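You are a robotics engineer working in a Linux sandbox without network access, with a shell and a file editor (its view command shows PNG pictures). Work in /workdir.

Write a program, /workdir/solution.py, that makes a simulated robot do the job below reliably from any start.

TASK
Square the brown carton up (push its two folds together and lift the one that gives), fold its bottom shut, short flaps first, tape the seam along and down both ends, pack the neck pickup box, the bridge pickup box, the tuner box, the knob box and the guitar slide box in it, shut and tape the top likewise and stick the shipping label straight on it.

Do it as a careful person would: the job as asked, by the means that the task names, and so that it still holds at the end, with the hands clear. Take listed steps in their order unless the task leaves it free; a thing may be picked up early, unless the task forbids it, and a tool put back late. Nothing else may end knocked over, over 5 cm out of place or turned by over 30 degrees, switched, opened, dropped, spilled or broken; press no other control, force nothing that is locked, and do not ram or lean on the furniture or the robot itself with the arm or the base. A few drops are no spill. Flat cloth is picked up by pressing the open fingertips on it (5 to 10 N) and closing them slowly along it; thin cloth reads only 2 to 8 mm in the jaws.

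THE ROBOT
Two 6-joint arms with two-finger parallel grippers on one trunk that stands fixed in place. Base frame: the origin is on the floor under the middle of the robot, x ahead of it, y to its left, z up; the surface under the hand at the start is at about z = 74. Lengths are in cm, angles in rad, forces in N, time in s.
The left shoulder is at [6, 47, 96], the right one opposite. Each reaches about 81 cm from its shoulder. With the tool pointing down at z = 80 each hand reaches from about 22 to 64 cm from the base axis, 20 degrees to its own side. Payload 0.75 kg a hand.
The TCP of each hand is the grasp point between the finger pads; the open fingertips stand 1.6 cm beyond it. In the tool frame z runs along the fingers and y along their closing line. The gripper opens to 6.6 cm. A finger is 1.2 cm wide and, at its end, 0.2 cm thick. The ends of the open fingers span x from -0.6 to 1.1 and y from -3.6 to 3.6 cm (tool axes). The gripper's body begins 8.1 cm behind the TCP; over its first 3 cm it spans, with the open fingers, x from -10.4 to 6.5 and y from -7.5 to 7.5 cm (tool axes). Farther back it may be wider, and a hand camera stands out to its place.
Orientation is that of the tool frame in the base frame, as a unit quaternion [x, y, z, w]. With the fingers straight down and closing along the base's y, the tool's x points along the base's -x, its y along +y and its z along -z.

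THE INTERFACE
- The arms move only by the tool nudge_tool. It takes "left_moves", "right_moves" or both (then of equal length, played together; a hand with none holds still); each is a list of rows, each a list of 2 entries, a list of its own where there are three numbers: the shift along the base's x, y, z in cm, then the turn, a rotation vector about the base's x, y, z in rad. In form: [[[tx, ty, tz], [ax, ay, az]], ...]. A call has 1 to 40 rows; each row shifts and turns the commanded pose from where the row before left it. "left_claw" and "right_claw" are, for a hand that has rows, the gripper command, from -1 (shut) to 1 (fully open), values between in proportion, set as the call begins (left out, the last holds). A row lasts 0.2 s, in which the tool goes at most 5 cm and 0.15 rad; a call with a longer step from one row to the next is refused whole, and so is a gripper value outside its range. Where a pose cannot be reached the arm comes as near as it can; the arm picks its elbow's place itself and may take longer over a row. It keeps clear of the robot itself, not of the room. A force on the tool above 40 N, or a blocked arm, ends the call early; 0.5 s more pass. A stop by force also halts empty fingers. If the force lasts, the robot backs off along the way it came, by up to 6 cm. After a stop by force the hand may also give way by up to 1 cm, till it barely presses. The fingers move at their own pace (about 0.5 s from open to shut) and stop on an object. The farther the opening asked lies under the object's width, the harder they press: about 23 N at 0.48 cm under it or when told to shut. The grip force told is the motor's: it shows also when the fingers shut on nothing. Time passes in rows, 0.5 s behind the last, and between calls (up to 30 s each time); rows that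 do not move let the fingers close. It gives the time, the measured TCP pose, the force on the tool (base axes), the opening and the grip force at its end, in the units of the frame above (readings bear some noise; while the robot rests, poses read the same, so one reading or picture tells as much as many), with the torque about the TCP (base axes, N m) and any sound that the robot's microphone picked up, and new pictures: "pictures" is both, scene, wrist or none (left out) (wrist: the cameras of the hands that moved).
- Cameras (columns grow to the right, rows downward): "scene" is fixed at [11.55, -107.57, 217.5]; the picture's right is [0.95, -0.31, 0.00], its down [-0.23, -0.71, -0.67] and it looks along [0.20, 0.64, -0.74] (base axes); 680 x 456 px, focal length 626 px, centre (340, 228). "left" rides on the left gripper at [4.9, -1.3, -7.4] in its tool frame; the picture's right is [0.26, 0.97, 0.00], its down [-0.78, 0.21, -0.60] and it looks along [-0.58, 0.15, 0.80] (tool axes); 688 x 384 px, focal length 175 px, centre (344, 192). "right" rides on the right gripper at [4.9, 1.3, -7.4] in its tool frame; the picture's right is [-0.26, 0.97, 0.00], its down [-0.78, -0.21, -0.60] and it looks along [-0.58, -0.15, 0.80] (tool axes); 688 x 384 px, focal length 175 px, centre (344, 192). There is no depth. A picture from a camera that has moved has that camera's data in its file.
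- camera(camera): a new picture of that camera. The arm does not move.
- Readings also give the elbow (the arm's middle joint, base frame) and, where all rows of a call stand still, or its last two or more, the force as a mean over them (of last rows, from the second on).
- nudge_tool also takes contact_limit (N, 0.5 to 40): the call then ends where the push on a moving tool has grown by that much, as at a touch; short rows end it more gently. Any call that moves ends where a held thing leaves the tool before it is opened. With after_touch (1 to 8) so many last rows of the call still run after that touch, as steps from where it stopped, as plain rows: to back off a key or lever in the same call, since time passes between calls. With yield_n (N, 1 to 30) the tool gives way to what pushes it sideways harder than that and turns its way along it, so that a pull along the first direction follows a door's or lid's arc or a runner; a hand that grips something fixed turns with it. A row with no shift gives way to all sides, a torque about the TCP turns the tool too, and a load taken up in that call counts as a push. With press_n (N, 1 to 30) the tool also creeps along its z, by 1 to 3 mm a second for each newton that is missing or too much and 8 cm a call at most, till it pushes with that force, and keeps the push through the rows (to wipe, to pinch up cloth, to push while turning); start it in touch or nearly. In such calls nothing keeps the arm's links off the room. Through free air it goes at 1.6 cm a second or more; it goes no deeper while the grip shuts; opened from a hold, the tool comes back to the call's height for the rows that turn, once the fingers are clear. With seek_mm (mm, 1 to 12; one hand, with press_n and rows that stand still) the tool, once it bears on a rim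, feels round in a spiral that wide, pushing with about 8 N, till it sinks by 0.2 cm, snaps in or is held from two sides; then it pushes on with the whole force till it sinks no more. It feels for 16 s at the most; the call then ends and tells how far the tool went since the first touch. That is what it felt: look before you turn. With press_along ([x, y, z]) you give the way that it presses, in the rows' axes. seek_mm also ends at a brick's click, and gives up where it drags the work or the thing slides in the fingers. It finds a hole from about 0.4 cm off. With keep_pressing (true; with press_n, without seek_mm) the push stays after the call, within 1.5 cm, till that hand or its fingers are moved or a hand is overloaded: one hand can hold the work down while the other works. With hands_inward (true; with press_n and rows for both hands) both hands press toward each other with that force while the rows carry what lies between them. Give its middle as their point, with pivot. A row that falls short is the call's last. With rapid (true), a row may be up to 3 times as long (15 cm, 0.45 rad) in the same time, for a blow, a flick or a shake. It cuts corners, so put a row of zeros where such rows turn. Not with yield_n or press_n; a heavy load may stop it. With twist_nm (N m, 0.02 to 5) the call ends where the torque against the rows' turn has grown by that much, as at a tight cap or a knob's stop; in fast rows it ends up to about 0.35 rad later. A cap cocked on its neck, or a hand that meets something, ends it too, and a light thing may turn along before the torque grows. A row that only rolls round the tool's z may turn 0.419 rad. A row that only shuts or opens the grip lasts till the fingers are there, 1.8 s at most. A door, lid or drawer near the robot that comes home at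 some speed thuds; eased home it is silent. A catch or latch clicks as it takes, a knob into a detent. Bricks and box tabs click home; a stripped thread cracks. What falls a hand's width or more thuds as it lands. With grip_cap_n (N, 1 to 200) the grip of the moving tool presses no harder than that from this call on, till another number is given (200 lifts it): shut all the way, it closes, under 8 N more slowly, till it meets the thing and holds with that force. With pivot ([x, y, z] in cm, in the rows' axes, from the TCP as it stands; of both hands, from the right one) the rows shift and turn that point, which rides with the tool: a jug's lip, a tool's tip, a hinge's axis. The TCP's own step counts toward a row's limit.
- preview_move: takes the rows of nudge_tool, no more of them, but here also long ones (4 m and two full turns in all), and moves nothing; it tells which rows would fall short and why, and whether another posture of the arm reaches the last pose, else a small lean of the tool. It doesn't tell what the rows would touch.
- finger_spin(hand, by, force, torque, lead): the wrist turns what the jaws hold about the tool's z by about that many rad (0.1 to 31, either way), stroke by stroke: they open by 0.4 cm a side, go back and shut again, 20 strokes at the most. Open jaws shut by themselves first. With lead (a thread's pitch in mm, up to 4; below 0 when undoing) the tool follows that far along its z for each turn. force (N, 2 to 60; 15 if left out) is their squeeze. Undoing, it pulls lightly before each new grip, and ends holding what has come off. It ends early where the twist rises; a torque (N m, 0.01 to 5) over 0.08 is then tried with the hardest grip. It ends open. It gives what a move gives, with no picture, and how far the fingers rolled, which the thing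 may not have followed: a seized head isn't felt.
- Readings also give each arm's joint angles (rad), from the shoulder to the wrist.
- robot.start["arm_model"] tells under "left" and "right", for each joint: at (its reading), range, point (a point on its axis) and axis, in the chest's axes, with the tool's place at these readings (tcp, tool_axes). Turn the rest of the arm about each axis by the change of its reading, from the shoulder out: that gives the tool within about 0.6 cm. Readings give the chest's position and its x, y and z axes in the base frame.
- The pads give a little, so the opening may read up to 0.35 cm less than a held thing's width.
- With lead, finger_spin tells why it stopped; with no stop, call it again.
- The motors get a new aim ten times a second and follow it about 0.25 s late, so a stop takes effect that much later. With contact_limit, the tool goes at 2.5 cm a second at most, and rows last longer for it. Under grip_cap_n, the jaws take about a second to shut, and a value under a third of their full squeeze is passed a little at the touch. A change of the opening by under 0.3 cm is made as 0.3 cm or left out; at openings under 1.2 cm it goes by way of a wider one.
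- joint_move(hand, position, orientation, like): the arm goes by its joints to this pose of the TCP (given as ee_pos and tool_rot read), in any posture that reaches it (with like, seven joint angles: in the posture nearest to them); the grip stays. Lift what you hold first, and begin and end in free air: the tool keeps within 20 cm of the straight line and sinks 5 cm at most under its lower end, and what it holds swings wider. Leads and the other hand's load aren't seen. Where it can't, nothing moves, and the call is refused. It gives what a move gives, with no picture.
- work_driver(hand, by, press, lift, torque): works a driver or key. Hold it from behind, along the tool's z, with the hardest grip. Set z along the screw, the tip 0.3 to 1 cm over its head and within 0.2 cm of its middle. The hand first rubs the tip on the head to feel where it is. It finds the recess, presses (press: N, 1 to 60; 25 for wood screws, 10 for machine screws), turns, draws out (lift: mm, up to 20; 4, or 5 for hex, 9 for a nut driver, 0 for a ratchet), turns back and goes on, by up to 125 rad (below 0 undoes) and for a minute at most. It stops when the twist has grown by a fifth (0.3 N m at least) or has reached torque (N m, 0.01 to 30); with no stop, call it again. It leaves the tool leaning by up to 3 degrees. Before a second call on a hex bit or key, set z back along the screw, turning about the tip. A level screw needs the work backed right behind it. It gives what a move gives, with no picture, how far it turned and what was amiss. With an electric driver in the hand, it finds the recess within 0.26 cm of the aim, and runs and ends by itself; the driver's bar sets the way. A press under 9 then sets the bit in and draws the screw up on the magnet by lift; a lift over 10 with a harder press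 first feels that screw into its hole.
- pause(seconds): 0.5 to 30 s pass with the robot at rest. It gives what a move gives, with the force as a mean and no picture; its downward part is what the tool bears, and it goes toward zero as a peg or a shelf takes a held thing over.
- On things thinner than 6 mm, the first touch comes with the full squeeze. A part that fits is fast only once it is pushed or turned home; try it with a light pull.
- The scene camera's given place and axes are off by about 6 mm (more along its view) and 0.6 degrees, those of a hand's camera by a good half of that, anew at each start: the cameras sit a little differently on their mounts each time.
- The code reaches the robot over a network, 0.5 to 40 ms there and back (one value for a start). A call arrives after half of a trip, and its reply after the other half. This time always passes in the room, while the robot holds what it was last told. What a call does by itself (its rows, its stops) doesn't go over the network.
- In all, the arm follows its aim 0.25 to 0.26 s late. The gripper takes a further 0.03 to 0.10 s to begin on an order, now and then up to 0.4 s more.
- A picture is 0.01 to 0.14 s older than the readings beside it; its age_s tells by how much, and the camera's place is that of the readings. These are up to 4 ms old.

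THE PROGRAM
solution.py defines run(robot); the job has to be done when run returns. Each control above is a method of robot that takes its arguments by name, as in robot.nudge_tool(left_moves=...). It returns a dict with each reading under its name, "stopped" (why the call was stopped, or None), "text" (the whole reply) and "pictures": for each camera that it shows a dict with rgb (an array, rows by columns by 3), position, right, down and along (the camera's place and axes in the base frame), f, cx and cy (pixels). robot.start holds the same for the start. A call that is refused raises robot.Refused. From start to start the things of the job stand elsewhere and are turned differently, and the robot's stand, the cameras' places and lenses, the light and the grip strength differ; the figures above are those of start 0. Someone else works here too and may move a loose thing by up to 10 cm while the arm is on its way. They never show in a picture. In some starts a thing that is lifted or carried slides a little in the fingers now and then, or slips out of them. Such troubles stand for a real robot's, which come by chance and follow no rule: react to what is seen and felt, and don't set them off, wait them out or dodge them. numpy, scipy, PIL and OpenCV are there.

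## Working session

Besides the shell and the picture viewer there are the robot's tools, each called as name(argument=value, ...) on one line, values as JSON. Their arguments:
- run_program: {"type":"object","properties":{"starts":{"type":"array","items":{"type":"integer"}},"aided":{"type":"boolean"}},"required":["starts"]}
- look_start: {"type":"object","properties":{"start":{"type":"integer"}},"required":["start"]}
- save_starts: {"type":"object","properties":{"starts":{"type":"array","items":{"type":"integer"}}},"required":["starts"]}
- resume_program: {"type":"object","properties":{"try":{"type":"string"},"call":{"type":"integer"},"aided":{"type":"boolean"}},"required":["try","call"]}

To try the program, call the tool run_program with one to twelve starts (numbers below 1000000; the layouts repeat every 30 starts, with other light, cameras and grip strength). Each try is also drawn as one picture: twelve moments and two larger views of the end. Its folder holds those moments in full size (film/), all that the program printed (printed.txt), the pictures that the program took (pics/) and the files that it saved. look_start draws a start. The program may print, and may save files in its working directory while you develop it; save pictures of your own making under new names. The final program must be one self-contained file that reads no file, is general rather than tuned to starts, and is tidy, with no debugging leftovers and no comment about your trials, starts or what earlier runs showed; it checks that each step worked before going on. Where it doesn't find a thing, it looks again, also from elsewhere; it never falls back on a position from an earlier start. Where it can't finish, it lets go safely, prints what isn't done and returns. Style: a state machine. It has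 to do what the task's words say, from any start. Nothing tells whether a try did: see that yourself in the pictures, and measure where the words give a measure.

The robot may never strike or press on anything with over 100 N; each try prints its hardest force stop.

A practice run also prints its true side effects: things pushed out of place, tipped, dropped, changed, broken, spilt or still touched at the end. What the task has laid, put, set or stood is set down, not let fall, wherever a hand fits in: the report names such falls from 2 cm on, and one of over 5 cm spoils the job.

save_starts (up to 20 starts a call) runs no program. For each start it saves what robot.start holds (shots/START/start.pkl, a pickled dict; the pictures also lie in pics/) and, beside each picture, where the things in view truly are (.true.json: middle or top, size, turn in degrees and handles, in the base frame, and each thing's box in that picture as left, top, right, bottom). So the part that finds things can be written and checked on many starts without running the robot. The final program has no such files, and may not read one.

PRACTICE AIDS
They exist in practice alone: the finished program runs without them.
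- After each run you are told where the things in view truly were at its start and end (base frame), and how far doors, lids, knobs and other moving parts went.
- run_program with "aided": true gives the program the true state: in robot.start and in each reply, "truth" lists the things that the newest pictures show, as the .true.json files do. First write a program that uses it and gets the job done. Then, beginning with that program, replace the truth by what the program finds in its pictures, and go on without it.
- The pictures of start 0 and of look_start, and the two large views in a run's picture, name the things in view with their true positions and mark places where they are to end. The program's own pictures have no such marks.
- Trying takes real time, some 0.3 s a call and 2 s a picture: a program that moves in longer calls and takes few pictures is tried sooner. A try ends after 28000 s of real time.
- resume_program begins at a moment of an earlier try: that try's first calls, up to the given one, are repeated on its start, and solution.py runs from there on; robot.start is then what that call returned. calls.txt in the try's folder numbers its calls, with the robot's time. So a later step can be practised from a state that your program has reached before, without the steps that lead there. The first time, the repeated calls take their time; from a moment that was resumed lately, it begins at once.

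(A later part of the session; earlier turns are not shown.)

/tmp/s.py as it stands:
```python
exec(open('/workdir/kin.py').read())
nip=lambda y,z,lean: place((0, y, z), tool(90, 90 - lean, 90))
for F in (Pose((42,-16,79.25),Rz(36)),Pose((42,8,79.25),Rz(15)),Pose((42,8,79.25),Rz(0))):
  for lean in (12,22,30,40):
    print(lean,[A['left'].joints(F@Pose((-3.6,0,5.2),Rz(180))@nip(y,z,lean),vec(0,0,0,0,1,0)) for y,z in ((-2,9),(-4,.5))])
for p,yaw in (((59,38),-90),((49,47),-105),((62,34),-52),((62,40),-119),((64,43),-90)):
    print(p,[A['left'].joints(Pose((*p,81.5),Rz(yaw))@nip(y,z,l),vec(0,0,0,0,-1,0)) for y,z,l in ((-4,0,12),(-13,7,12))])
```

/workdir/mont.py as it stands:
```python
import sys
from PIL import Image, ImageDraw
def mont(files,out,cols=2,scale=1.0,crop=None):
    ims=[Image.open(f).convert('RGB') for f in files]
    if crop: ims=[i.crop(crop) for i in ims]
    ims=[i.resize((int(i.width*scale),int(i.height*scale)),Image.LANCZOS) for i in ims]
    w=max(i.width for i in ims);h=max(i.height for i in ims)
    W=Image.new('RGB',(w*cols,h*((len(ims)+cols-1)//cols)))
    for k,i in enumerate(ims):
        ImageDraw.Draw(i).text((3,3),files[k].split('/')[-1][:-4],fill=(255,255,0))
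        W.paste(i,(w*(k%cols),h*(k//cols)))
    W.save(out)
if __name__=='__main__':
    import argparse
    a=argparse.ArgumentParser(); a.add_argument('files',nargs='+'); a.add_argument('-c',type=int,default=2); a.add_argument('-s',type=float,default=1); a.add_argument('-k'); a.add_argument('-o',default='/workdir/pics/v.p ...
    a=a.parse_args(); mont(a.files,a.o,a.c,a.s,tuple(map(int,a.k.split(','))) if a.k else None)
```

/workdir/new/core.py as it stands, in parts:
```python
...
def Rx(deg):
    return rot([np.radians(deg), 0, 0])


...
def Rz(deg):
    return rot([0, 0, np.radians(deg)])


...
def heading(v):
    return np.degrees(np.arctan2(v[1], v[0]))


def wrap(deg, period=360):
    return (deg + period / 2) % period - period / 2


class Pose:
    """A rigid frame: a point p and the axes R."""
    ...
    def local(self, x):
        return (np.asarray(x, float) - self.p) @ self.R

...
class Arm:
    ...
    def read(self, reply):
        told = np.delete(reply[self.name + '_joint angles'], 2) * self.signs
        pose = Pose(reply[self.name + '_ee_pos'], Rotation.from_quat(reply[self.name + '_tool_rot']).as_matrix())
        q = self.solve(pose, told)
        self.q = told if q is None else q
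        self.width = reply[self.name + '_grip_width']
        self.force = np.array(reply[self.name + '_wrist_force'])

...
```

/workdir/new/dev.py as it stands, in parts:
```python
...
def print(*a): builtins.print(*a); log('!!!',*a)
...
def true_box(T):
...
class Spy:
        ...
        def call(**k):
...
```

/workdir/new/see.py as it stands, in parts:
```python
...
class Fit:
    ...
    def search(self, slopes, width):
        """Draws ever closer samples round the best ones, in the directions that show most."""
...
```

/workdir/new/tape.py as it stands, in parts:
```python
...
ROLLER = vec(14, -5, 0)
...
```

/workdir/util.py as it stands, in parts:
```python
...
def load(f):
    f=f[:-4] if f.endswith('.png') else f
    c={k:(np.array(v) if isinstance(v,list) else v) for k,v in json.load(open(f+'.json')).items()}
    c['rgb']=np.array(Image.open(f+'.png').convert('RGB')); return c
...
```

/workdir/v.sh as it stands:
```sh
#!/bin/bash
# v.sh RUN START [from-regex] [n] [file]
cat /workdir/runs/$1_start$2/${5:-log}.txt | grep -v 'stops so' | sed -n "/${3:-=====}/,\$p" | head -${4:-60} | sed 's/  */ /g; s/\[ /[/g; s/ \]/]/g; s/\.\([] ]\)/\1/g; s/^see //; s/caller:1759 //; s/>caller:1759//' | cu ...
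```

View /workdir/pics/v.png

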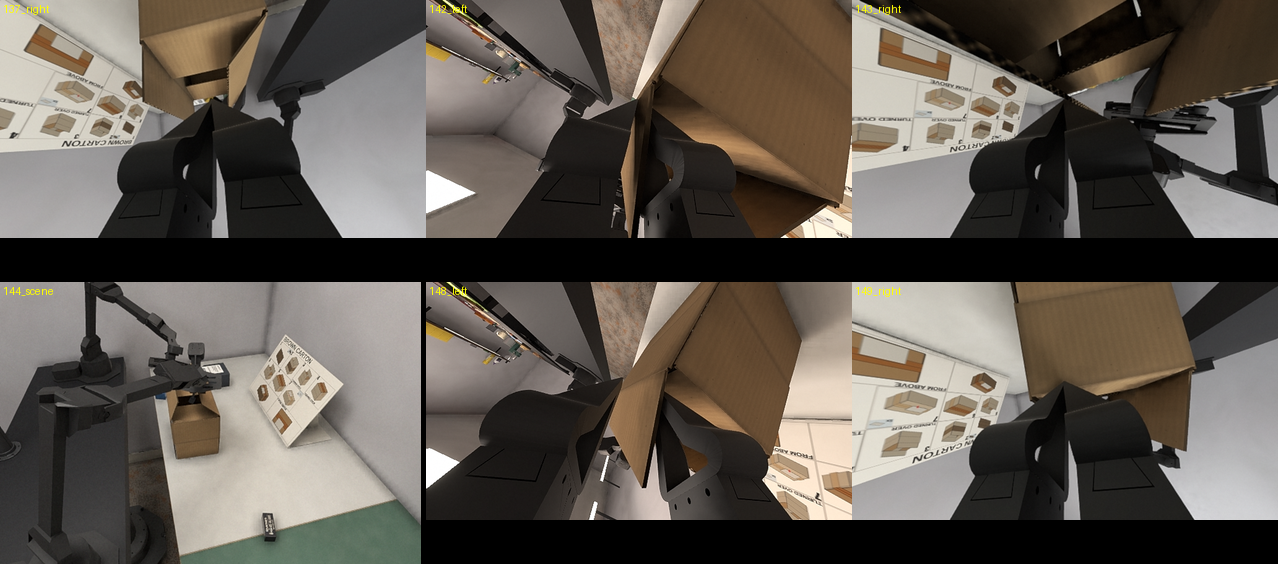

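```bash
cd /workdir; ./v.sh 109 0 '^252 ' 8 trace | grep -v '^#' | cut -c1-130; echo; ./v.sh 109 0 '^532 ' 48 trace | grep -v '^#' | sed 's/ w2\.[0-9]//; s/ t0 w90.*//' | cut -c1-130; echo; ./v.sh 109 0 '^618 ' 19 trace | grep -v '^#' | sed 's/ t0 w90.*//'; python3 - <<'E'
import pickle
D=pickle.load(open('/workdir/runs/109_start0/data.pkl','rb'))
for i,r in enumerate(D['rec'],1):
    if i in list(range(206,215))+list(range(251,260))+list(range(562,570)):
        t=[x for x in r[1].get('truth',[]) if 'gun' in x['name']]
        print(i,r[0][:5],r[1].get('right_grip_width'),[(x['centre'],x['yaw'],x['tilt']) for x in t])
E
```

```text
252 397 run_tape:1529>r[1.3 -33.6 20.3]>[-0.3 0.8 -0.1] F[-17 4 -9] w2.2 [41.8 -16 87.1] y36.1 t0 w90 [90 90 90 90]
253 399 tape_seam:1545>l[10.2 21.1 9.1]>[-0.1 -0.4 2.4] F[9 -6 -2] w0.0 [41.8 -16 87.1] y36.1 t0 w90 [90 ? 90 90]
254 405 tape_seam:1546>r[-21.3 -40.6 10.1]>[0.2 -0.8 0.2] F[12 -1 -6] w2.2 [41.8 -16 87.1] y36.1 t0 w90 [90 ? 90 90]
255 407 lay_gun:1079>r[-22 -41.2 -9]>[0.4 0.1 -0.7] F[-6 0 0] w2.2 [41.8 -16 87.1] y36.1 t0 w90 [90 ? 90 90]
256 411 lay_gun:1080>P5 r[-22 -41.4 -11.8]>[-0.2 0.2 2.8] F[-7 2 5] w2.2 [41.8 -16 87.1] y36.1 t0 w90 [90 ? 90 90]
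257 412 lay_gun:1081>r[-21.9 -41.6 -11.6]>[-0.1 0.1 -0.1] F[-4 0 4] w5.4 [41.8 -16 87.1] y36.1 t0 w90 [90 ? 90 90]
258 414 lay_gun:1083>r[-21.3 -42 -4.2]>[-0.8 0.1 -0.6] F[7 0 -7] w5.4 [41.8 -16 87.1] y36.1 t0 w90 [90 ? 90 90]

532 809 run_tape:1508>r[1.7 -29 8.1]>[0 -0.3 0.4] F[16 -3 -8] [42.5 -15.9 79.2] y33.6
533 810 run_tape:1508>r[1.4 -29.7 8.5]>[-0.1 0.4 -0] F[15 -4 -12] [42.5 -15.9 79.2] y33.6
534 810 run_tape:1508>r[1.5 -29.2 8.5]>[0.1 -0.1 -0] F[-1 0 -4] [42.5 -15.9 79.2] y33.6
 TXT 535 ['heard: rip']
535 813 run_tape:1509>P6 r[1 -28 7.8]>[1 -0.7 0.7] F[17 -7 -10] [42.5 -15.9 79.2] y33.6
 TXT 536 ['heard: snap, rip, rip']
536 817 run_tape:1510>P5 r[1.8 -27 13.5]>[0.5 -1.2 -1.3] F[13 -6 -10] [42.5 -15.9 79.2] y33.6
 TXT 537 ['heard: rip']
537 825 run_tape:1511>r[2.4 -15.3 24]>[0.2 -2 -0.6] F[12 2 -3] [42.5 -16 79.2] y33.6
541 827 run_tape:1513>r[1.6 -17 23]>[-0.1 0.1 -0.1] F[12 2 -4] [42.5 -16 79.2] y33.6
 TXT 542 ['heard: rip']
542 829 run_tape:1514>P5 r[1.6 -17 22]>[-0 0.1 1] F[11 1 3] [42.5 -16 79.2] y33.6
 TXT 543 ['heard: rip, rip, rip, rip']
543 834 run_tape:1515>P5 r[1.7 -10.2 21.7]>[-0.2 0.1 0.6] F[9 0 5] [42.5 -16 79.2] y33.6
544 837 make_way:1535>l[6.3 9 5.5]>[-0 -0.6 2.3] F[-11 9 3] w0.0 [42.5 -16 79.2] y33.6
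548 838 make_way:1537>l[4.2 7.3 6.5]>[0.5 0.5 -0] F[-12 10 2] w0.0 [42.5 -16 79.2] y33.6
549 840 make_way:1537>l[5.4 7.5 6.3]>[-0.4 -0.3 0.2] F[14 -13 -4] w0.0 [42.5 -16 79.2] y33.6
550 840 make_way:1537>l[4.7 7.5 6.7]>[0.2 0.1 -0.2] F[11 -10 -4] w0.0 [42.5 -16 79.2] y33.6
551 841 make_way:1537>l[5.1 7.5 6.7]>[-0.1 -0.1 -0.2] F[-11 10 2] w0.0 [42.5 -16 79.2] y33.6
552 844 make_way:1538>P14 l[5 6.8 5.5]>[-0.3 0.7 1.2] F[-5 4 14] w0.0 [42.5 -16 79.2] y33.6
 TXT 553 ['heard: rip, rip, rip']
553 849 run_tape:1517>P5 r[1.4 -3.7 22.5]>[0.2 -0.1 0.5] F[4 1 3] [42.5 -16 79.2] y33.6
 TXT 554 ['heard: rip, rip']
554 858 run_tape:1518>P5 r[1.7 7.9 24.1]>[-0.1 -0.3 0.2] F[-2 -6 3] [42.5 -16 79.2] y33.6
555 860 run_tape:1521>P5 r[1.9 9.7 24]>[-0.4 -0.1 0] F[-2 -8 4] [42.5 -15.9 79.2] y33.6
 TXT 556 ['heard: rip']
556 862 run_tape:1521>P5 r[1.8 10.7 24]>[-0.1 -0.3 -0] F[-2 -6 6] [42.5 -15.9 79.2] y33.6
557 864 run_tape:1521>P5 r[1.2 12.3 22.7]>[0.9 -0.9 1.2] F[0 0 1] [42.5 -16 79.2] y33.6
558 872 run_tape:1524>r[1.6 27.3 16.8]>[-0 -0.2 0] F[-1 -20 -4] [42.5 -16 79.2] y33.6
559 874 run_tape:1525>r[1.5 26.2 15.7]>[-0.2 0.3 0.7] F[1 8 -4] [42.5 -16 79.2] y33.6
 TXT 560 ['heard: rip']
560 876 run_tape:1526>P5 r[0.5 24.5 14.7]>[-0.1 2 1] F[-2 23 -8] [42.5 -16 79.2] y33.6
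 TXT 561 ['heard: rip, snap, rip']
561 880 run_tape:1527>P5 r[1.3 24.1 12.5]>[-0.7 1.6 -1.5] F[-5 -4 -1] [42.5 -16 79.2] y33.6
 TXT 562 ['heard: rip, snap']
562 884 run_tape:1528>r[3.4 21.4 26]>[-2.7 0.7 1.3] F[1 5 -9] [42.5 -16 79.2] y33.6
563 890 run_tape:1529>r[0.7 -33.5 20.4]>[0.2 1.1 -0.3] F[-14 4 -5] [42.5 -16 79.2] y33.6
564 892 tape_seam:1545>l[9.8 21.1 9.2]>[-0.1 -0.6 2.3] F[9 -6 -4] w0.0 [42.5 -16 79.2] y33.6
565 897 tape_seam:1546>r[-20.6 -41.1 17.9]>[0.2 -0.7 0.2] F[11 -1 -5] [42.5 -16 79.2] y33.6
566 900 lay_gun:1079>r[-21.1 -41.6 -1.1]>[0.2 -0 -0.8] F[-5 1 0] [42.5 -16 79.2] y33.6
567 903 lay_gun:1080>P5 r[-21 -41.8 -4]>[-0.2 0.1 2.9] F[-6 3 6] [42.5 -16 79.2] y33.6
568 905 lay_gun:1081>r[-20.9 -42.1 -3.8]>[-0.2 0.2 -0.2] F[-5 0 4] w5.4 [42.5 -16 79.2] y33.6
569 906 lay_gun:1083>r[-20.4 -42.4 3.5]>[-0.8 0.2 -0.5] F[7 -1 -7] w5.4 [42.5 -16 79.2] y33.6
===== put_label call 571 t 905.8 cpu 44

618 965 stick_label:1604>l[-3.5 2.2 12.2]>[-0 -0.1 0.1] F[7 -6 -6] w0.0 [42.6 9.5 79.2] y18.9
619 968 stick_label:1605>l[-3.5 4.2 6.3]>[-0.1 -0.1 -0.4] F[2 -3 4] w0.0 [42.6 9.5 79.2] y18.9
620 974 stick_label:1606>r[-4 -3 6.9]>[0.4 0.2 0.1] F[-1 0 2] w0.0 [42.6 9.5 79.2] y18.9
621 977 stick_label:1607>P8 r[-3.8 -2.9 5.5]>[-0.2 -0.2 1.3] F[0 0 11] w0.0 [42.6 9.5 79.2] y18.9
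622 978 stick_label:1608>l[-3.7 4.1 6.3]>[0.1 0 0.1] F[4 -2 -5] w1.2 [42.6 9.6 79.2] y18.9
623 980 stick_label:1609>l[-3.5 8 6.7]>[-0.2 0 -0.2] F[6 -3 -7] w1.2 [42.6 9.6 79.2] y18.9
624 982 stick_label:1610>l[-3.4 15.9 12.4]>[-0.1 0.1 0.3] F[6 -3 -5] w1.2 [42.6 9.6 79.2] y18.9
625 986 stick_label:1611>P6 r[-2.3 3.6 5.3]>[-1.6 0.9 0.1] F[-7 -16 8] w0.0 [42.6 10 79.2] y18.3
626 987 stick_label:1613>r[-7 -3.4 6]>[1.4 -1 0.4] F[9 10 -4] w0.0 [42.6 10 79.2] y18.3
627 989 stick_label:1614>P6 r[-6.8 -3.3 5.9]>[-0.1 -0.1 0.1] F[3 1 2] w0.0 [42.6 10 79.2] y18.3
628 992 stick_label:1615>P6 r[-4.3 3.8 5.4]>[-2 0.6 0] F[-7 -19 10] w0.0 [42.8 13.7 79.2] y11.0
629 994 stick_label:1613>r[-2.4 -3.5 5.7]>[1.6 -0.9 0.7] F[11 12 -4] w0.0 [42.8 13.7 79.2] y11.0
630 995 stick_label:1614>P6 r[-2.4 -3.3 5.5]>[0 -0.2 0.2] F[6 4 2] w0.0 [42.8 13.7 79.2] y11.0
631 998 stick_label:1615>P6 r[0.7 3.2 5.3]>[-2.3 1.1 0.1] F[-12 -23 9] w0.0 [43.7 17.9 79.2] y8.5
632 1001 stick_label:1616>r[-5.1 -7.9 13.5]>[2.1 -1.5 0.5] F[9 10 -2] w0.0 [43.7 17.9 79.2] y8.4
633 1005 rest:979>l[17.8 19.7 27]>[-0 -0 0.6] F[2 0 -7] w1.2 [43.7 17.9 79.2] y8.4
634 1006 rest:979>l[9.1 25.4 12]>[10 -2.7 14.9] F[1 -2 1] w1.2 [43.7 17.9 79.2] y8.4
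635 1008 rest:979>l[1.8 27.2 22.2]>[-0 0 0.6] F[1 0 -4] w1.2 [43.7 17.9 79.2] y8.4
636 1013 rest:980>l[1.8 27.3 22.8]>[-0 -0 -0] F[3 -1 -5] w1.2 r[-31 -64.8 21]>[0.1 -0.3 -0.2] F[8 -3 2] w0.0 [43.7 17.9 79.2] y8.4
206 camer None [([51.3, -63.9, 76.9], -50.0, 0)]
207 nudge 5.4 [([51.3, -63.9, 76.9], -50.0, 0)]
208 nudge 5.4 [([51.3, -63.9, 76.9], -50.0, 0)]
209 nudge 2.18 [([51.4, -63.8, 76.9], -51.0, 0)]
210 nudge 2.18 [([51.0, -64.2, 82.3], -50.0, 14)]
211 nudge 2.18 [([51.3, -64.2, 96.5], -50.0, 14)]
212 nudge 2.18 [([60.7, -41.3, 102.8], 112.0, 95)]
213 camer None [([60.7, -41.3, 102.8], 112.0, 95)]
214 camer None [([60.7, -41.3, 102.8], 112.0, 95)]
251 nudge 2.31 [([32.2, -0.4, 111.7], -57.0, 88)]
252 nudge 2.18 [([60.0, -42.2, 103.7], 122.0, 90)]
253 nudge 2.18 [([60.0, -42.2, 103.8], 122.0, 90)]
254 nudge 2.18 [([51.6, -63.3, 98.3], -51.0, 5)]
255 nudge 2.18 [([51.3, -64.1, 79.5], -51.0, 2)]
256 nudge 2.18 [([51.4, -64.2, 76.9], -51.0, 0)]
257 nudge 5.4 [([51.4, -64.2, 76.9], -51.0, 0)]
258 nudge 5.4 [([51.4, -64.2, 76.9], -51.0, 0)]
259 camer None [([51.4, -64.2, 76.9], -51.0, 0)]
562 nudge 2.33 [([33.8, -0.1, 103.7], -63.0, 87)]
563 nudge 2.18 [([59.7, -43.3, 95.9], 120.0, 91)]
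564 nudge 2.18 [([59.7, -43.2, 96.0], 120.0, 91)]
565 nudge 2.18 [([51.5, -63.3, 98.3], -50.0, 6)]
566 nudge 2.18 [([51.5, -63.9, 79.7], -48.0, 2)]
567 nudge 2.18 [([51.6, -63.9, 76.9], -48.0, 0)]
568 nudge 5.4 [([51.6, -63.9, 76.9], -48.0, 0)]
569 nudge 5.4 [([51.6, -63.9, 76.9], -48.0, 0)]
```

```bash
cd /workdir; cat > moved.py <<'E'
import pickle,sys,numpy as np
D=pickle.load(open('/workdir/runs/%s_start%s/data.pkl'%tuple(sys.argv[1:3]),'rb')); last={}
for i,r in enumerate(D['rec'],1):
    for x in r[1].get('truth',[]):
        n=x['name']
        if n.startswith('brown') or (len(sys.argv)>3 and sys.argv[3] not in n): continue
        c=np.r_[x['centre'],x['yaw']/5,x.get('tilt',0)/5]
        if n in last and np.abs(c-last[n][1]).max()>.5 and (x['centre'][2]<78 or 'label' in n) and (last[n][1][2]<78 or 'label' in n): print(last[n][0],'->',i,r[3],n,last[n][1][:3],round(last[n][1][3]*5),'->',x['centre'],x['yaw'],x.get('tilt'))
        last[n]=(i,c)
E
python3 moved.py 109 0;python3 moved.py 109 3;python3 moved.py 109 12
```

```text
263 -> 308 rest:980>caller:1759 red tape gun [ 51.4 -64.2  76.9] -51 -> [49.6, -64.1, 76.9] -72.0 0
326 -> 327 pack:1578>caller:1759 neck pickup box [41.3 -3.2 77.5] 4 -> [41.4, -3.4, 76.7] 4.0 10
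327 -> 328 pack:1579>caller:1759 neck pickup box [41.4 -3.4 76.7] 4 -> [41.4, -3.7, 76.5] 5.0 0
348 -> 349 pack:1577>caller:1759 neck pickup box [41.4 -3.7 76.5] 5 -> [41.6, -6.0, 76.5] 4.0 0
350 -> 351 pack:1579>caller:1759 bridge pickup box [41.1 -1.2 77.5] -176 -> [41.1, -1.3, 76.4] -176.0 6
355 -> 356 hover:1121>caller:1759 tuner box [42.2 47.8 75.7] 68 -> [42.3, 42.0, 75.7] 69.0 0
374 -> 375 pack:1579>caller:1759 tuner box [41.2  5.  77.1] 3 -> [41.2, 5.0, 76.4] 3.0 0
430 -> 431 gather:1397>caller:1759 neck pickup box [41.8 -6.9 76.5] 5 -> [42.4, -5.8, 76.5] 8.0 0
430 -> 431 gather:1397>caller:1759 bridge pickup box [41.1 -1.3 76.4] -176 -> [41.4, -0.3, 76.4] -173.0 6
430 -> 431 gather:1397>caller:1759 tuner box [41.2  5.  76.4] 3 -> [41.2, 6.0, 76.4] 6.0 0
492 -> 493 close_in:1420>caller:1759 tuner box [41.4  5.9 76.4] 6 -> [42.5, 5.8, 76.4] 6.0 0
494 -> 495 shift:1436>caller:1759 tuner box [42.6  5.8 76.6] 6 -> [41.7, -12.1, 76.7] 33.0 2
496 -> 497 open_out:1425>caller:1759 tuner box [ 41.7 -12.1  76.5] 33 -> [41.3, -11.3, 76.4] 34.0 0
486 -> 507 hold_shut:1477>caller:1759 neck pickup box [42.5 -5.9 76.5] 7 -> [47.8, -21.3, 76.5] 35.0 0
446 -> 507 hold_shut:1477>caller:1759 bridge pickup box [41.4 -0.3 76.4] -173 -> [44.3, -16.8, 76.4] -146.0 5
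577 -> 578 close_in:1416>caller:1759 red tape gun [ 51.6 -63.9  76.9] -48 -> [50.8, -64.0, 76.9] -58.0 0
604 -> 605 peel_label:1589>caller:1759 shipping label [62.1 35.  81.8] -97 -> [60.7, 35.0, 82.0] -97.0 4
605 -> 606 peel_label:1590>caller:1759 shipping label [60.7 35.  82. ] -97 -> [57.1, 35.4, 82.8] -97.0 15
606 -> 607 peel_label:1591>caller:1759 shipping label [57.1 35.4 82.8] -97 -> [52.7, 35.9, 86.8] -97.0 27
609 -> 610 stick_label:1600>caller:1759 shipping label [52.7 35.9 86.8] -97 -> [52.7, 36.1, 90.8] -97.0 24
610 -> 611 stick_label:1601>caller:1759 shipping label [52.7 36.1 90.8] -97 -> [39.2, 7.1, 91.1] -162.0 37
611 -> 612 stick_label:1602>caller:1759 shipping label [39.2  7.1 91.1] -162 -> [39.5, 7.5, 89.3] -162.0 39
612 -> 613 stick_label:1602>caller:1759 shipping label [39.5  7.5 89.3] -162 -> [39.2, 7.1, 89.3] -162.0 36
618 -> 619 stick_label:1605>caller:1759 shipping label [39.4  7.6 89.1] -161 -> [39.1, 8.7, 85.4] -162.0 2
627 -> 628 stick_label:1615>caller:1759 shipping label [39.   9.4 84.6] -162 -> [39.2, 13.5, 84.5] -169.0 0
630 -> 631 stick_label:1615>caller:1759 shipping label [39.2 13.5 84.5] -169 -> [40.0, 17.9, 84.5] -172.0 0
321 -> 322 lay_gun:1081>caller:1759 red tape gun [ 52.1 -63.8  77.7] -50 -> [51.9, -63.8, 76.9] -50.0 0
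42 -> 43 set_down:1139>caller:1759 guitar slide box [ 57.9 -37.8  76.3] -178 -> [57.9, -37.8, 75.5] -178.0 0
```

```bash
cd /workdir; cat > pv.py <<'E'
"""pv.py RUN START call[,call..] [cols scale]: montage of the pictures taken by these camera calls"""
import sys,pickle,glob,os
from mont import mont
def files(run,start):
    d='/workdir/runs/%s_start%s/'%(run,start); D=pickle.load(open(d+'data.pkl','rb')); F=sorted(glob.glob(d+'pics/*.png'),key=lambda f:int(os.path.basename(f).split('_')[0]))
    base=0
    if D.get('resume'):
        import zlib,base64; base=pickle.loads(zlib.decompress(base64.b64decode(D['resume'])))[0]['call']
    C=[(i+base,list(r[2])[0]) for i,r in enumerate(D['rec'],1) if r[0]=='camera']; F=F[len(F)-len(C):]
    assert all(c in f for (i,c),f in zip(C,F)),'order'
    return {i:f for (i,c),f in zip(C,F)}
if __name__=='__main__':
    out=[]
    for spec in sys.argv[1].split('/'):
        run,start,calls=spec.split(':'); M=files(run,start)
        for c in calls.split(','):
            a,b=(c.split('-')*2)[:2] if '-' in c else (c,c)
            out+=[M[i] for i in range(int(a),int(b)+1) if i in M]
    mont(out,'/workdir/pics/v.png',int(sys.argv[2]) if len(sys.argv)>2 else 3,float(sys.argv[3]) if len(sys.argv)>3 else .62,tuple(map(int,sys.argv[4].split(','))) if len(sys.argv)>4 else None)
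E
python3 pv.py 109:0:266-268,580-582,589-591 3 .7
```

```text
(no output)
```

View /workdir/pics/v.png

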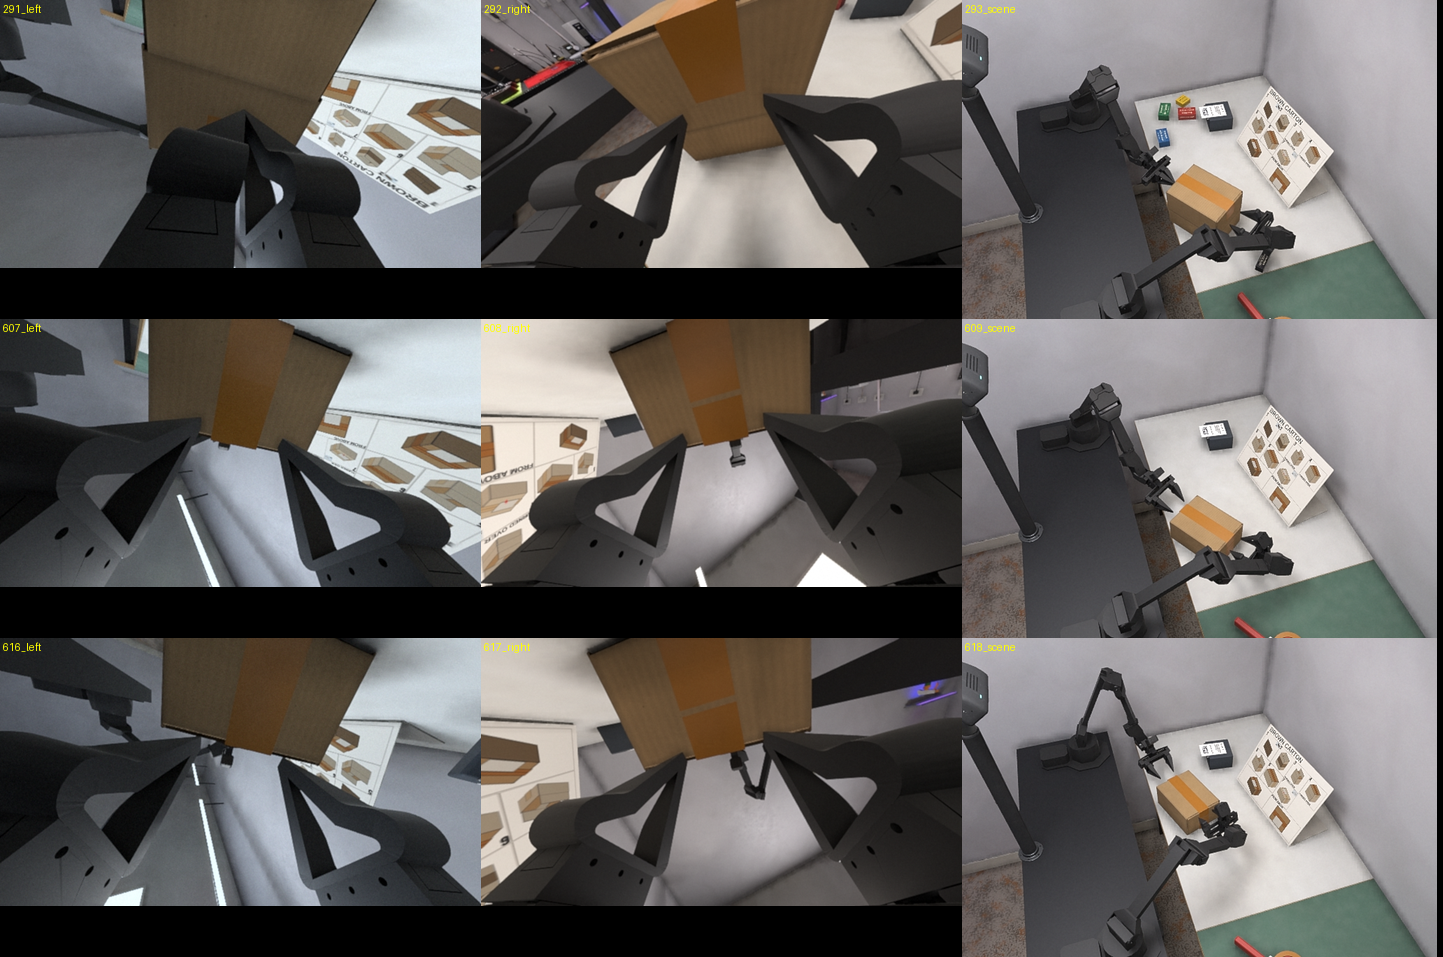

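```bash
cd /workdir; python3 - <<'E'
import pickle
D=pickle.load(open('/workdir/runs/109_start0/data.pkl','rb'))
print([x for x in D['rec'][534][1]['truth'] if 'gun' in x['name']])
E
grep -n "def true_gun\|def gun_pose\|def gun(" -A8 old/src_v1/*.py | head -30; cd runs; for d in $(ls -d 0[5-9]*_start* 10[0-8]_start* 2>/dev/null); do [ -f $d/log.txt ] && grep -q "snap" $d/log.txt && echo $d $(grep -o "heard: [a-z, ]*" $d/log.txt | sed 's/heard: //; s/rip/r/g; s/snap/S/g; s/, //g' | tr '\n' ' '); done | tail -22 | cut -c1-150
```

```text
[{'name': 'red tape gun', 'centre': [56.8, -38.4, 83.6], 'size': [30.7, 12.5, 5.8], 'yaw': 123.0, 'tilt': 90, 'foot_top_z': [69.1, 98.2], 'handles': [[60.2, -43.6, 90.9]]}]
old/src_v1/e3.py:1:def gun(b):
old/src_v1/e3.py-2-    g=b.truth['red tape gun']; print('   gun',g['centre'],g['yaw'],g['tilt'],g['handles'],g['foot_top_z']); return g
old/src_v1/e3.py-3-def run(robot):
old/src_v1/e3.py-4-    b=Bot(robot)
old/src_v1/e3.py-5-    b.go(right=([42,-24,90],DOWN),pictures='wrist')
old/src_v1/e3.py-6-    for tilt,lx,z in ((0,-4.6,76.0),(30,-4.6,76.0),(45,-4.6,76.0),(55,-4.4,76.3),(-30,-6,76.0)):
old/src_v1/e3.py-7-        g=gun(b); R=Rz(g['yaw'])@Ry(-tilt)@DOWN
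old/src_v1/e3.py-8-        p=np.array(g['centre'])+Rz(g['yaw'])@[lx,-1.76,0]; p[2]=z
old/src_v1/e3.py-9-        print('== tilt',tilt,ik('right',p,R))
069_start7 r r rrr rr S
070_start7 r rrrrrr S
071_start7 r rr rS
081_start7 r r r r rrr rrr rrr r r S
087_start7 r r r rrr rrr r r S
088_start7 r r r rrr r rr rr r Sr r S
089_start7 r r r r rrr r rr rr rr r rr S
090_start7 S S
099_start7 r r r r rrr rrr rr rr r rrSr S S
106_start15 r r r r rrr rrr rr rr S
106_start21 r r rrr rrr r S
```

```bash
cd /workdir; cat > rl.py <<'E'
"""true roller path in the carton's frame"""
import pickle,sys,re,numpy as np,os
os.makedirs('/tmp/x',exist_ok=True); os.chdir('/tmp/x')
N={'MOCK':True}; exec(''.join(open('/workdir/new/%s.py'%f).read() for f in 'core see things eyes handle square shut tape pack job dev'.split()),N); globals().update(N)
D=pickle.load(open('/workdir/runs/%s_start%s/data.pkl'%tuple(sys.argv[1:3]),'rb')); F=None; src=None; line=''; act=False
for i,r in enumerate(D['rec'],1):
    T={x['name']:x for x in r[1].get('truth',[])}; tb=true_box(T)
    if tb: F=Pose(tb[0].p,Rz(wrap(heading(tb[0].R[:,0])+90,180)))
    g=T.get('red tape gun')
    if g and r[0]!='camera' and g['tilt']>70 and F is not None:
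        c,h=F.local(g['centre']),F.local(g['handles'][0]); d=c-h
        lean=np.degrees(np.arctan2(-d[1],-d[2]))-np.degrees(np.arctan2(1.78,8.95))*-1
        G=Pose(c,Rx(-lean)@np.array([[0,0,-1],[0,-1,0],[-1,0,0.]])); p=c+G.R@ROLLER; p[0]=c[0]+d[0]*1.45
        snd=re.search('heard: (.*)',r[1]['text']); snd=snd.group(1).replace('rip','r').replace('snap','S').replace(', ','') if snd else ''
        gap=np.linalg.norm(np.maximum(np.abs(p[1:])-(11.3,5.2),0))-1.3
        if gap<1.2 or snd: line+='%d(%.1f %.1f %.1f L%.0f g%.1f)%s '%(i,*p,lean,gap,snd); act=True
    elif act and g and g['tilt']<30: sys.stdout.write(line+'\n'); line=''; act=False
sys.stdout.write(line+'\n')
E
python3 rl.py 109 0; python3 rl.py 109 3 | head -1
```

```text
226(0.2 -16.2 -2.1 L-21 g3.6)rr 227(0.3 -11.6 5.8 L5 g-0.6)r 232(-0.3 -13.6 4.1 L4 g1.0)r 233(-0.1 -6.6 4.1 L4 g-1.3)rrrr 234(-0.0 -6.2 4.0 L3 g-1.3) 238(0.0 -6.2 4.0 L3 g-1.3) 239(0.1 -6.3 4.0 L4 g-1.3) 240(0.1 -6.3 4.0 L4 g-1.3) 241(0.1 -6.3 4.0 L4 g-1.3) 242(-0.1 -6.1 4.0 L3 g-1.3) 243(0.1 -1.2 4.4 L7 g-1.3)rrr 244(0.2 2.7 6.6 L30 g0.1)rr 245(-0.2 3.9 6.8 L33 g0.3)r 246(-1.4 6.9 4.9 L30 g-1.3) 249(-0.9 8.6 6.8 L72 g0.3) 250(-1.4 8.5 1.2 L69 g-1.3)r 251(1.3 9.9 12.3 L54 g5.8)S 
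535(-0.4 -15.4 -5.4 L-29 g2.8)r 536(0.8 -16.0 -1.1 L-23 g3.4)Srr 537(0.1 -12.8 5.9 L7 g0.3)r 542(0.1 -13.6 3.9 L4 g1.0)r 543(-0.1 -6.1 4.0 L2 g-1.3)rrrr 544(-0.1 -6.1 3.8 L2 g-1.3) 548(0.0 -6.2 3.8 L2 g-1.3) 549(0.0 -6.2 3.8 L2 g-1.3) 550(0.0 -6.2 3.8 L2 g-1.3) 551(0.0 -6.2 3.8 L2 g-1.3) 552(-0.2 -6.1 3.8 L2 g-1.3) 553(-0.3 -1.4 4.3 L7 g-1.3)rrr 554(0.6 2.2 6.7 L32 g0.2)rr 555(0.2 3.5 6.9 L34 g0.4) 556(-0.2 4.9 6.8 L33 g0.3)r 557(-1.1 6.8 5.4 L31 g-1.1) 560(-1.1 8.6 5.7 L74 g-0.8)r 561(-0.8 8.4 3.1 L73 g-1.3)rSr 562(0.7 9.4 12.4 L55 g5.9)rS 

206(0.2 -15.7 -4.3 L-28 g3.1)r 207(0.3 -15.8 -1.6 L-25 g3.2)r 208(0.7 -12.1 6.0 L5 g-0.2)r 213(-0.2 -13.4 4.1 L4 g0.8)r 214(-0.2 -6.8 4.1 L5 g-1.3)rrrr 215(-0.1 -6.2 4.1 L4 g-1.3) 219(-0.1 -6.2 4.1 L4 g-1.3) 220(-0.1 -6.3 4.1 L4 g-1.3) 221(-0.1 -6.3 4.1 L4 g-1.3) 222(-0.1 -6.3 4.1 L4 g-1.3) 223(-0.2 -6.3 4.1 L4 g-1.3) 224(0.3 -1.4 4.6 L9 g-1.3)rrr 225(0.6 2.8 6.6 L30 g0.1)rr 226(0.2 4.7 6.6 L31 g0.1)r 227(-1.1 6.9 4.4 L30 g-1.3) 230(-0.6 8.8 6.4 L77 g-0.1)r 231(0.1 8.7 3.1 L74 g-1.3)r 232(0.3 9.5 12.4 L57 g5.9)S 
```

```bash
cd /workdir; sed -i 's/-np.degrees(np.arctan2(1.78,8.95))\*-1/-np.degrees(np.arctan2(1.78,8.95))/' rl.py; python3 rl.py 109 0 | sed 's/ 2\(3[489]\|4[0-2]\)([^)]*)//g; s/ 5\(4[489]\|5[0-2]\)([^)]*)//g'; python3 - <<'E'
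import glob
from PIL import Image
import pv,os
M=pv.files(109,0)
im=Image.open(M[295+0] if 295 in M else M[296]); print([ (k,os.path.basename(v)) for k,v in M.items() if 200<k<300][:40])
E
```

```text
221(-0.3 -13.4 0.5 L-54 g0.8) 223(-0.2 -13.3 1.1 L-53 g0.7) 225(-0.8 -12.7 -1.4 L-52 g0.1) 226(0.2 -12.7 2.5 L-43 g0.1)rr 227(0.3 -6.3 8.3 L-18 g1.8)r 231(-0.2 -9.2 7.2 L-16 g0.7) 232(-0.3 -8.4 6.7 L-18 g0.2)r 233(-0.1 -1.4 6.7 L-18 g0.2)rrrr 243(0.1 4.1 6.7 L-15 g0.2)rrr 244(0.2 8.5 6.6 L8 g0.1)rr 245(-0.2 9.7 6.6 L10 g0.1)r 246(-1.4 12.7 5.0 L7 g0.1) 249(-0.9 12.9 3.0 L50 g0.3) 250(-1.4 13.0 -2.3 L46 g0.4)r 251(1.3 15.2 10.0 L31 g4.9)S 
532(-0.3 -13.4 0.6 L-54 g0.8) 534(-0.1 -13.6 0.7 L-53 g1.0) 535(-0.4 -12.5 -0.4 L-52 g-0.1)r 536(0.8 -12.6 3.6 L-45 g-0.0)Srr 537(0.1 -7.5 8.3 L-16 g1.8)r 541(0.0 -9.4 7.1 L-15 g0.6) 542(0.1 -8.4 6.5 L-19 g0.0)r 543(-0.1 -1.1 6.8 L-21 g0.3)rrrr 553(-0.3 3.9 6.6 L-15 g0.1)rrr 554(0.6 8.0 6.6 L9 g0.1)rr 555(0.2 9.3 6.6 L11 g0.1) 556(-0.2 10.7 6.6 L10 g0.1)r 557(-1.1 12.6 5.4 L9 g0.0) 559(-1.0 13.1 4.6 L60 g0.5) 560(-1.1 12.8 1.7 L52 g0.2)r 561(-0.8 12.7 -0.8 L51 g0.1)rSr 562(0.7 14.7 10.0 L32 g4.6)rS 

[(202, '223_scene.png'), (203, '224_right.png'), (205, '226_scene.png'), (206, '227_right.png'), (213, '234_left.png'), (214, '235_right.png'), (215, '236_scene.png'), (218, '239_left.png'), (219, '240_right.png'), (220, '241_scene.png'), (228, '250_left.png'), (229, '251_right.png'), (230, '252_scene.png'), (235, '257_left.png'), (236, '258_right.png'), (237, '259_scene.png'), (259, '284_scene.png'), (260, '285_left.png'), (266, '291_left.png'), (267, '292_right.png'), (268, '293_scene.png'), (279, '305_left.png'), (280, '306_right.png'), (281, '307_scene.png'), (287, '313_left.png'), (288, '314_right.png'), (289, '315_scene.png'), (296, '322_left.png'),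 (297, '323_right.png'), (298, '324_scene.png')]
```

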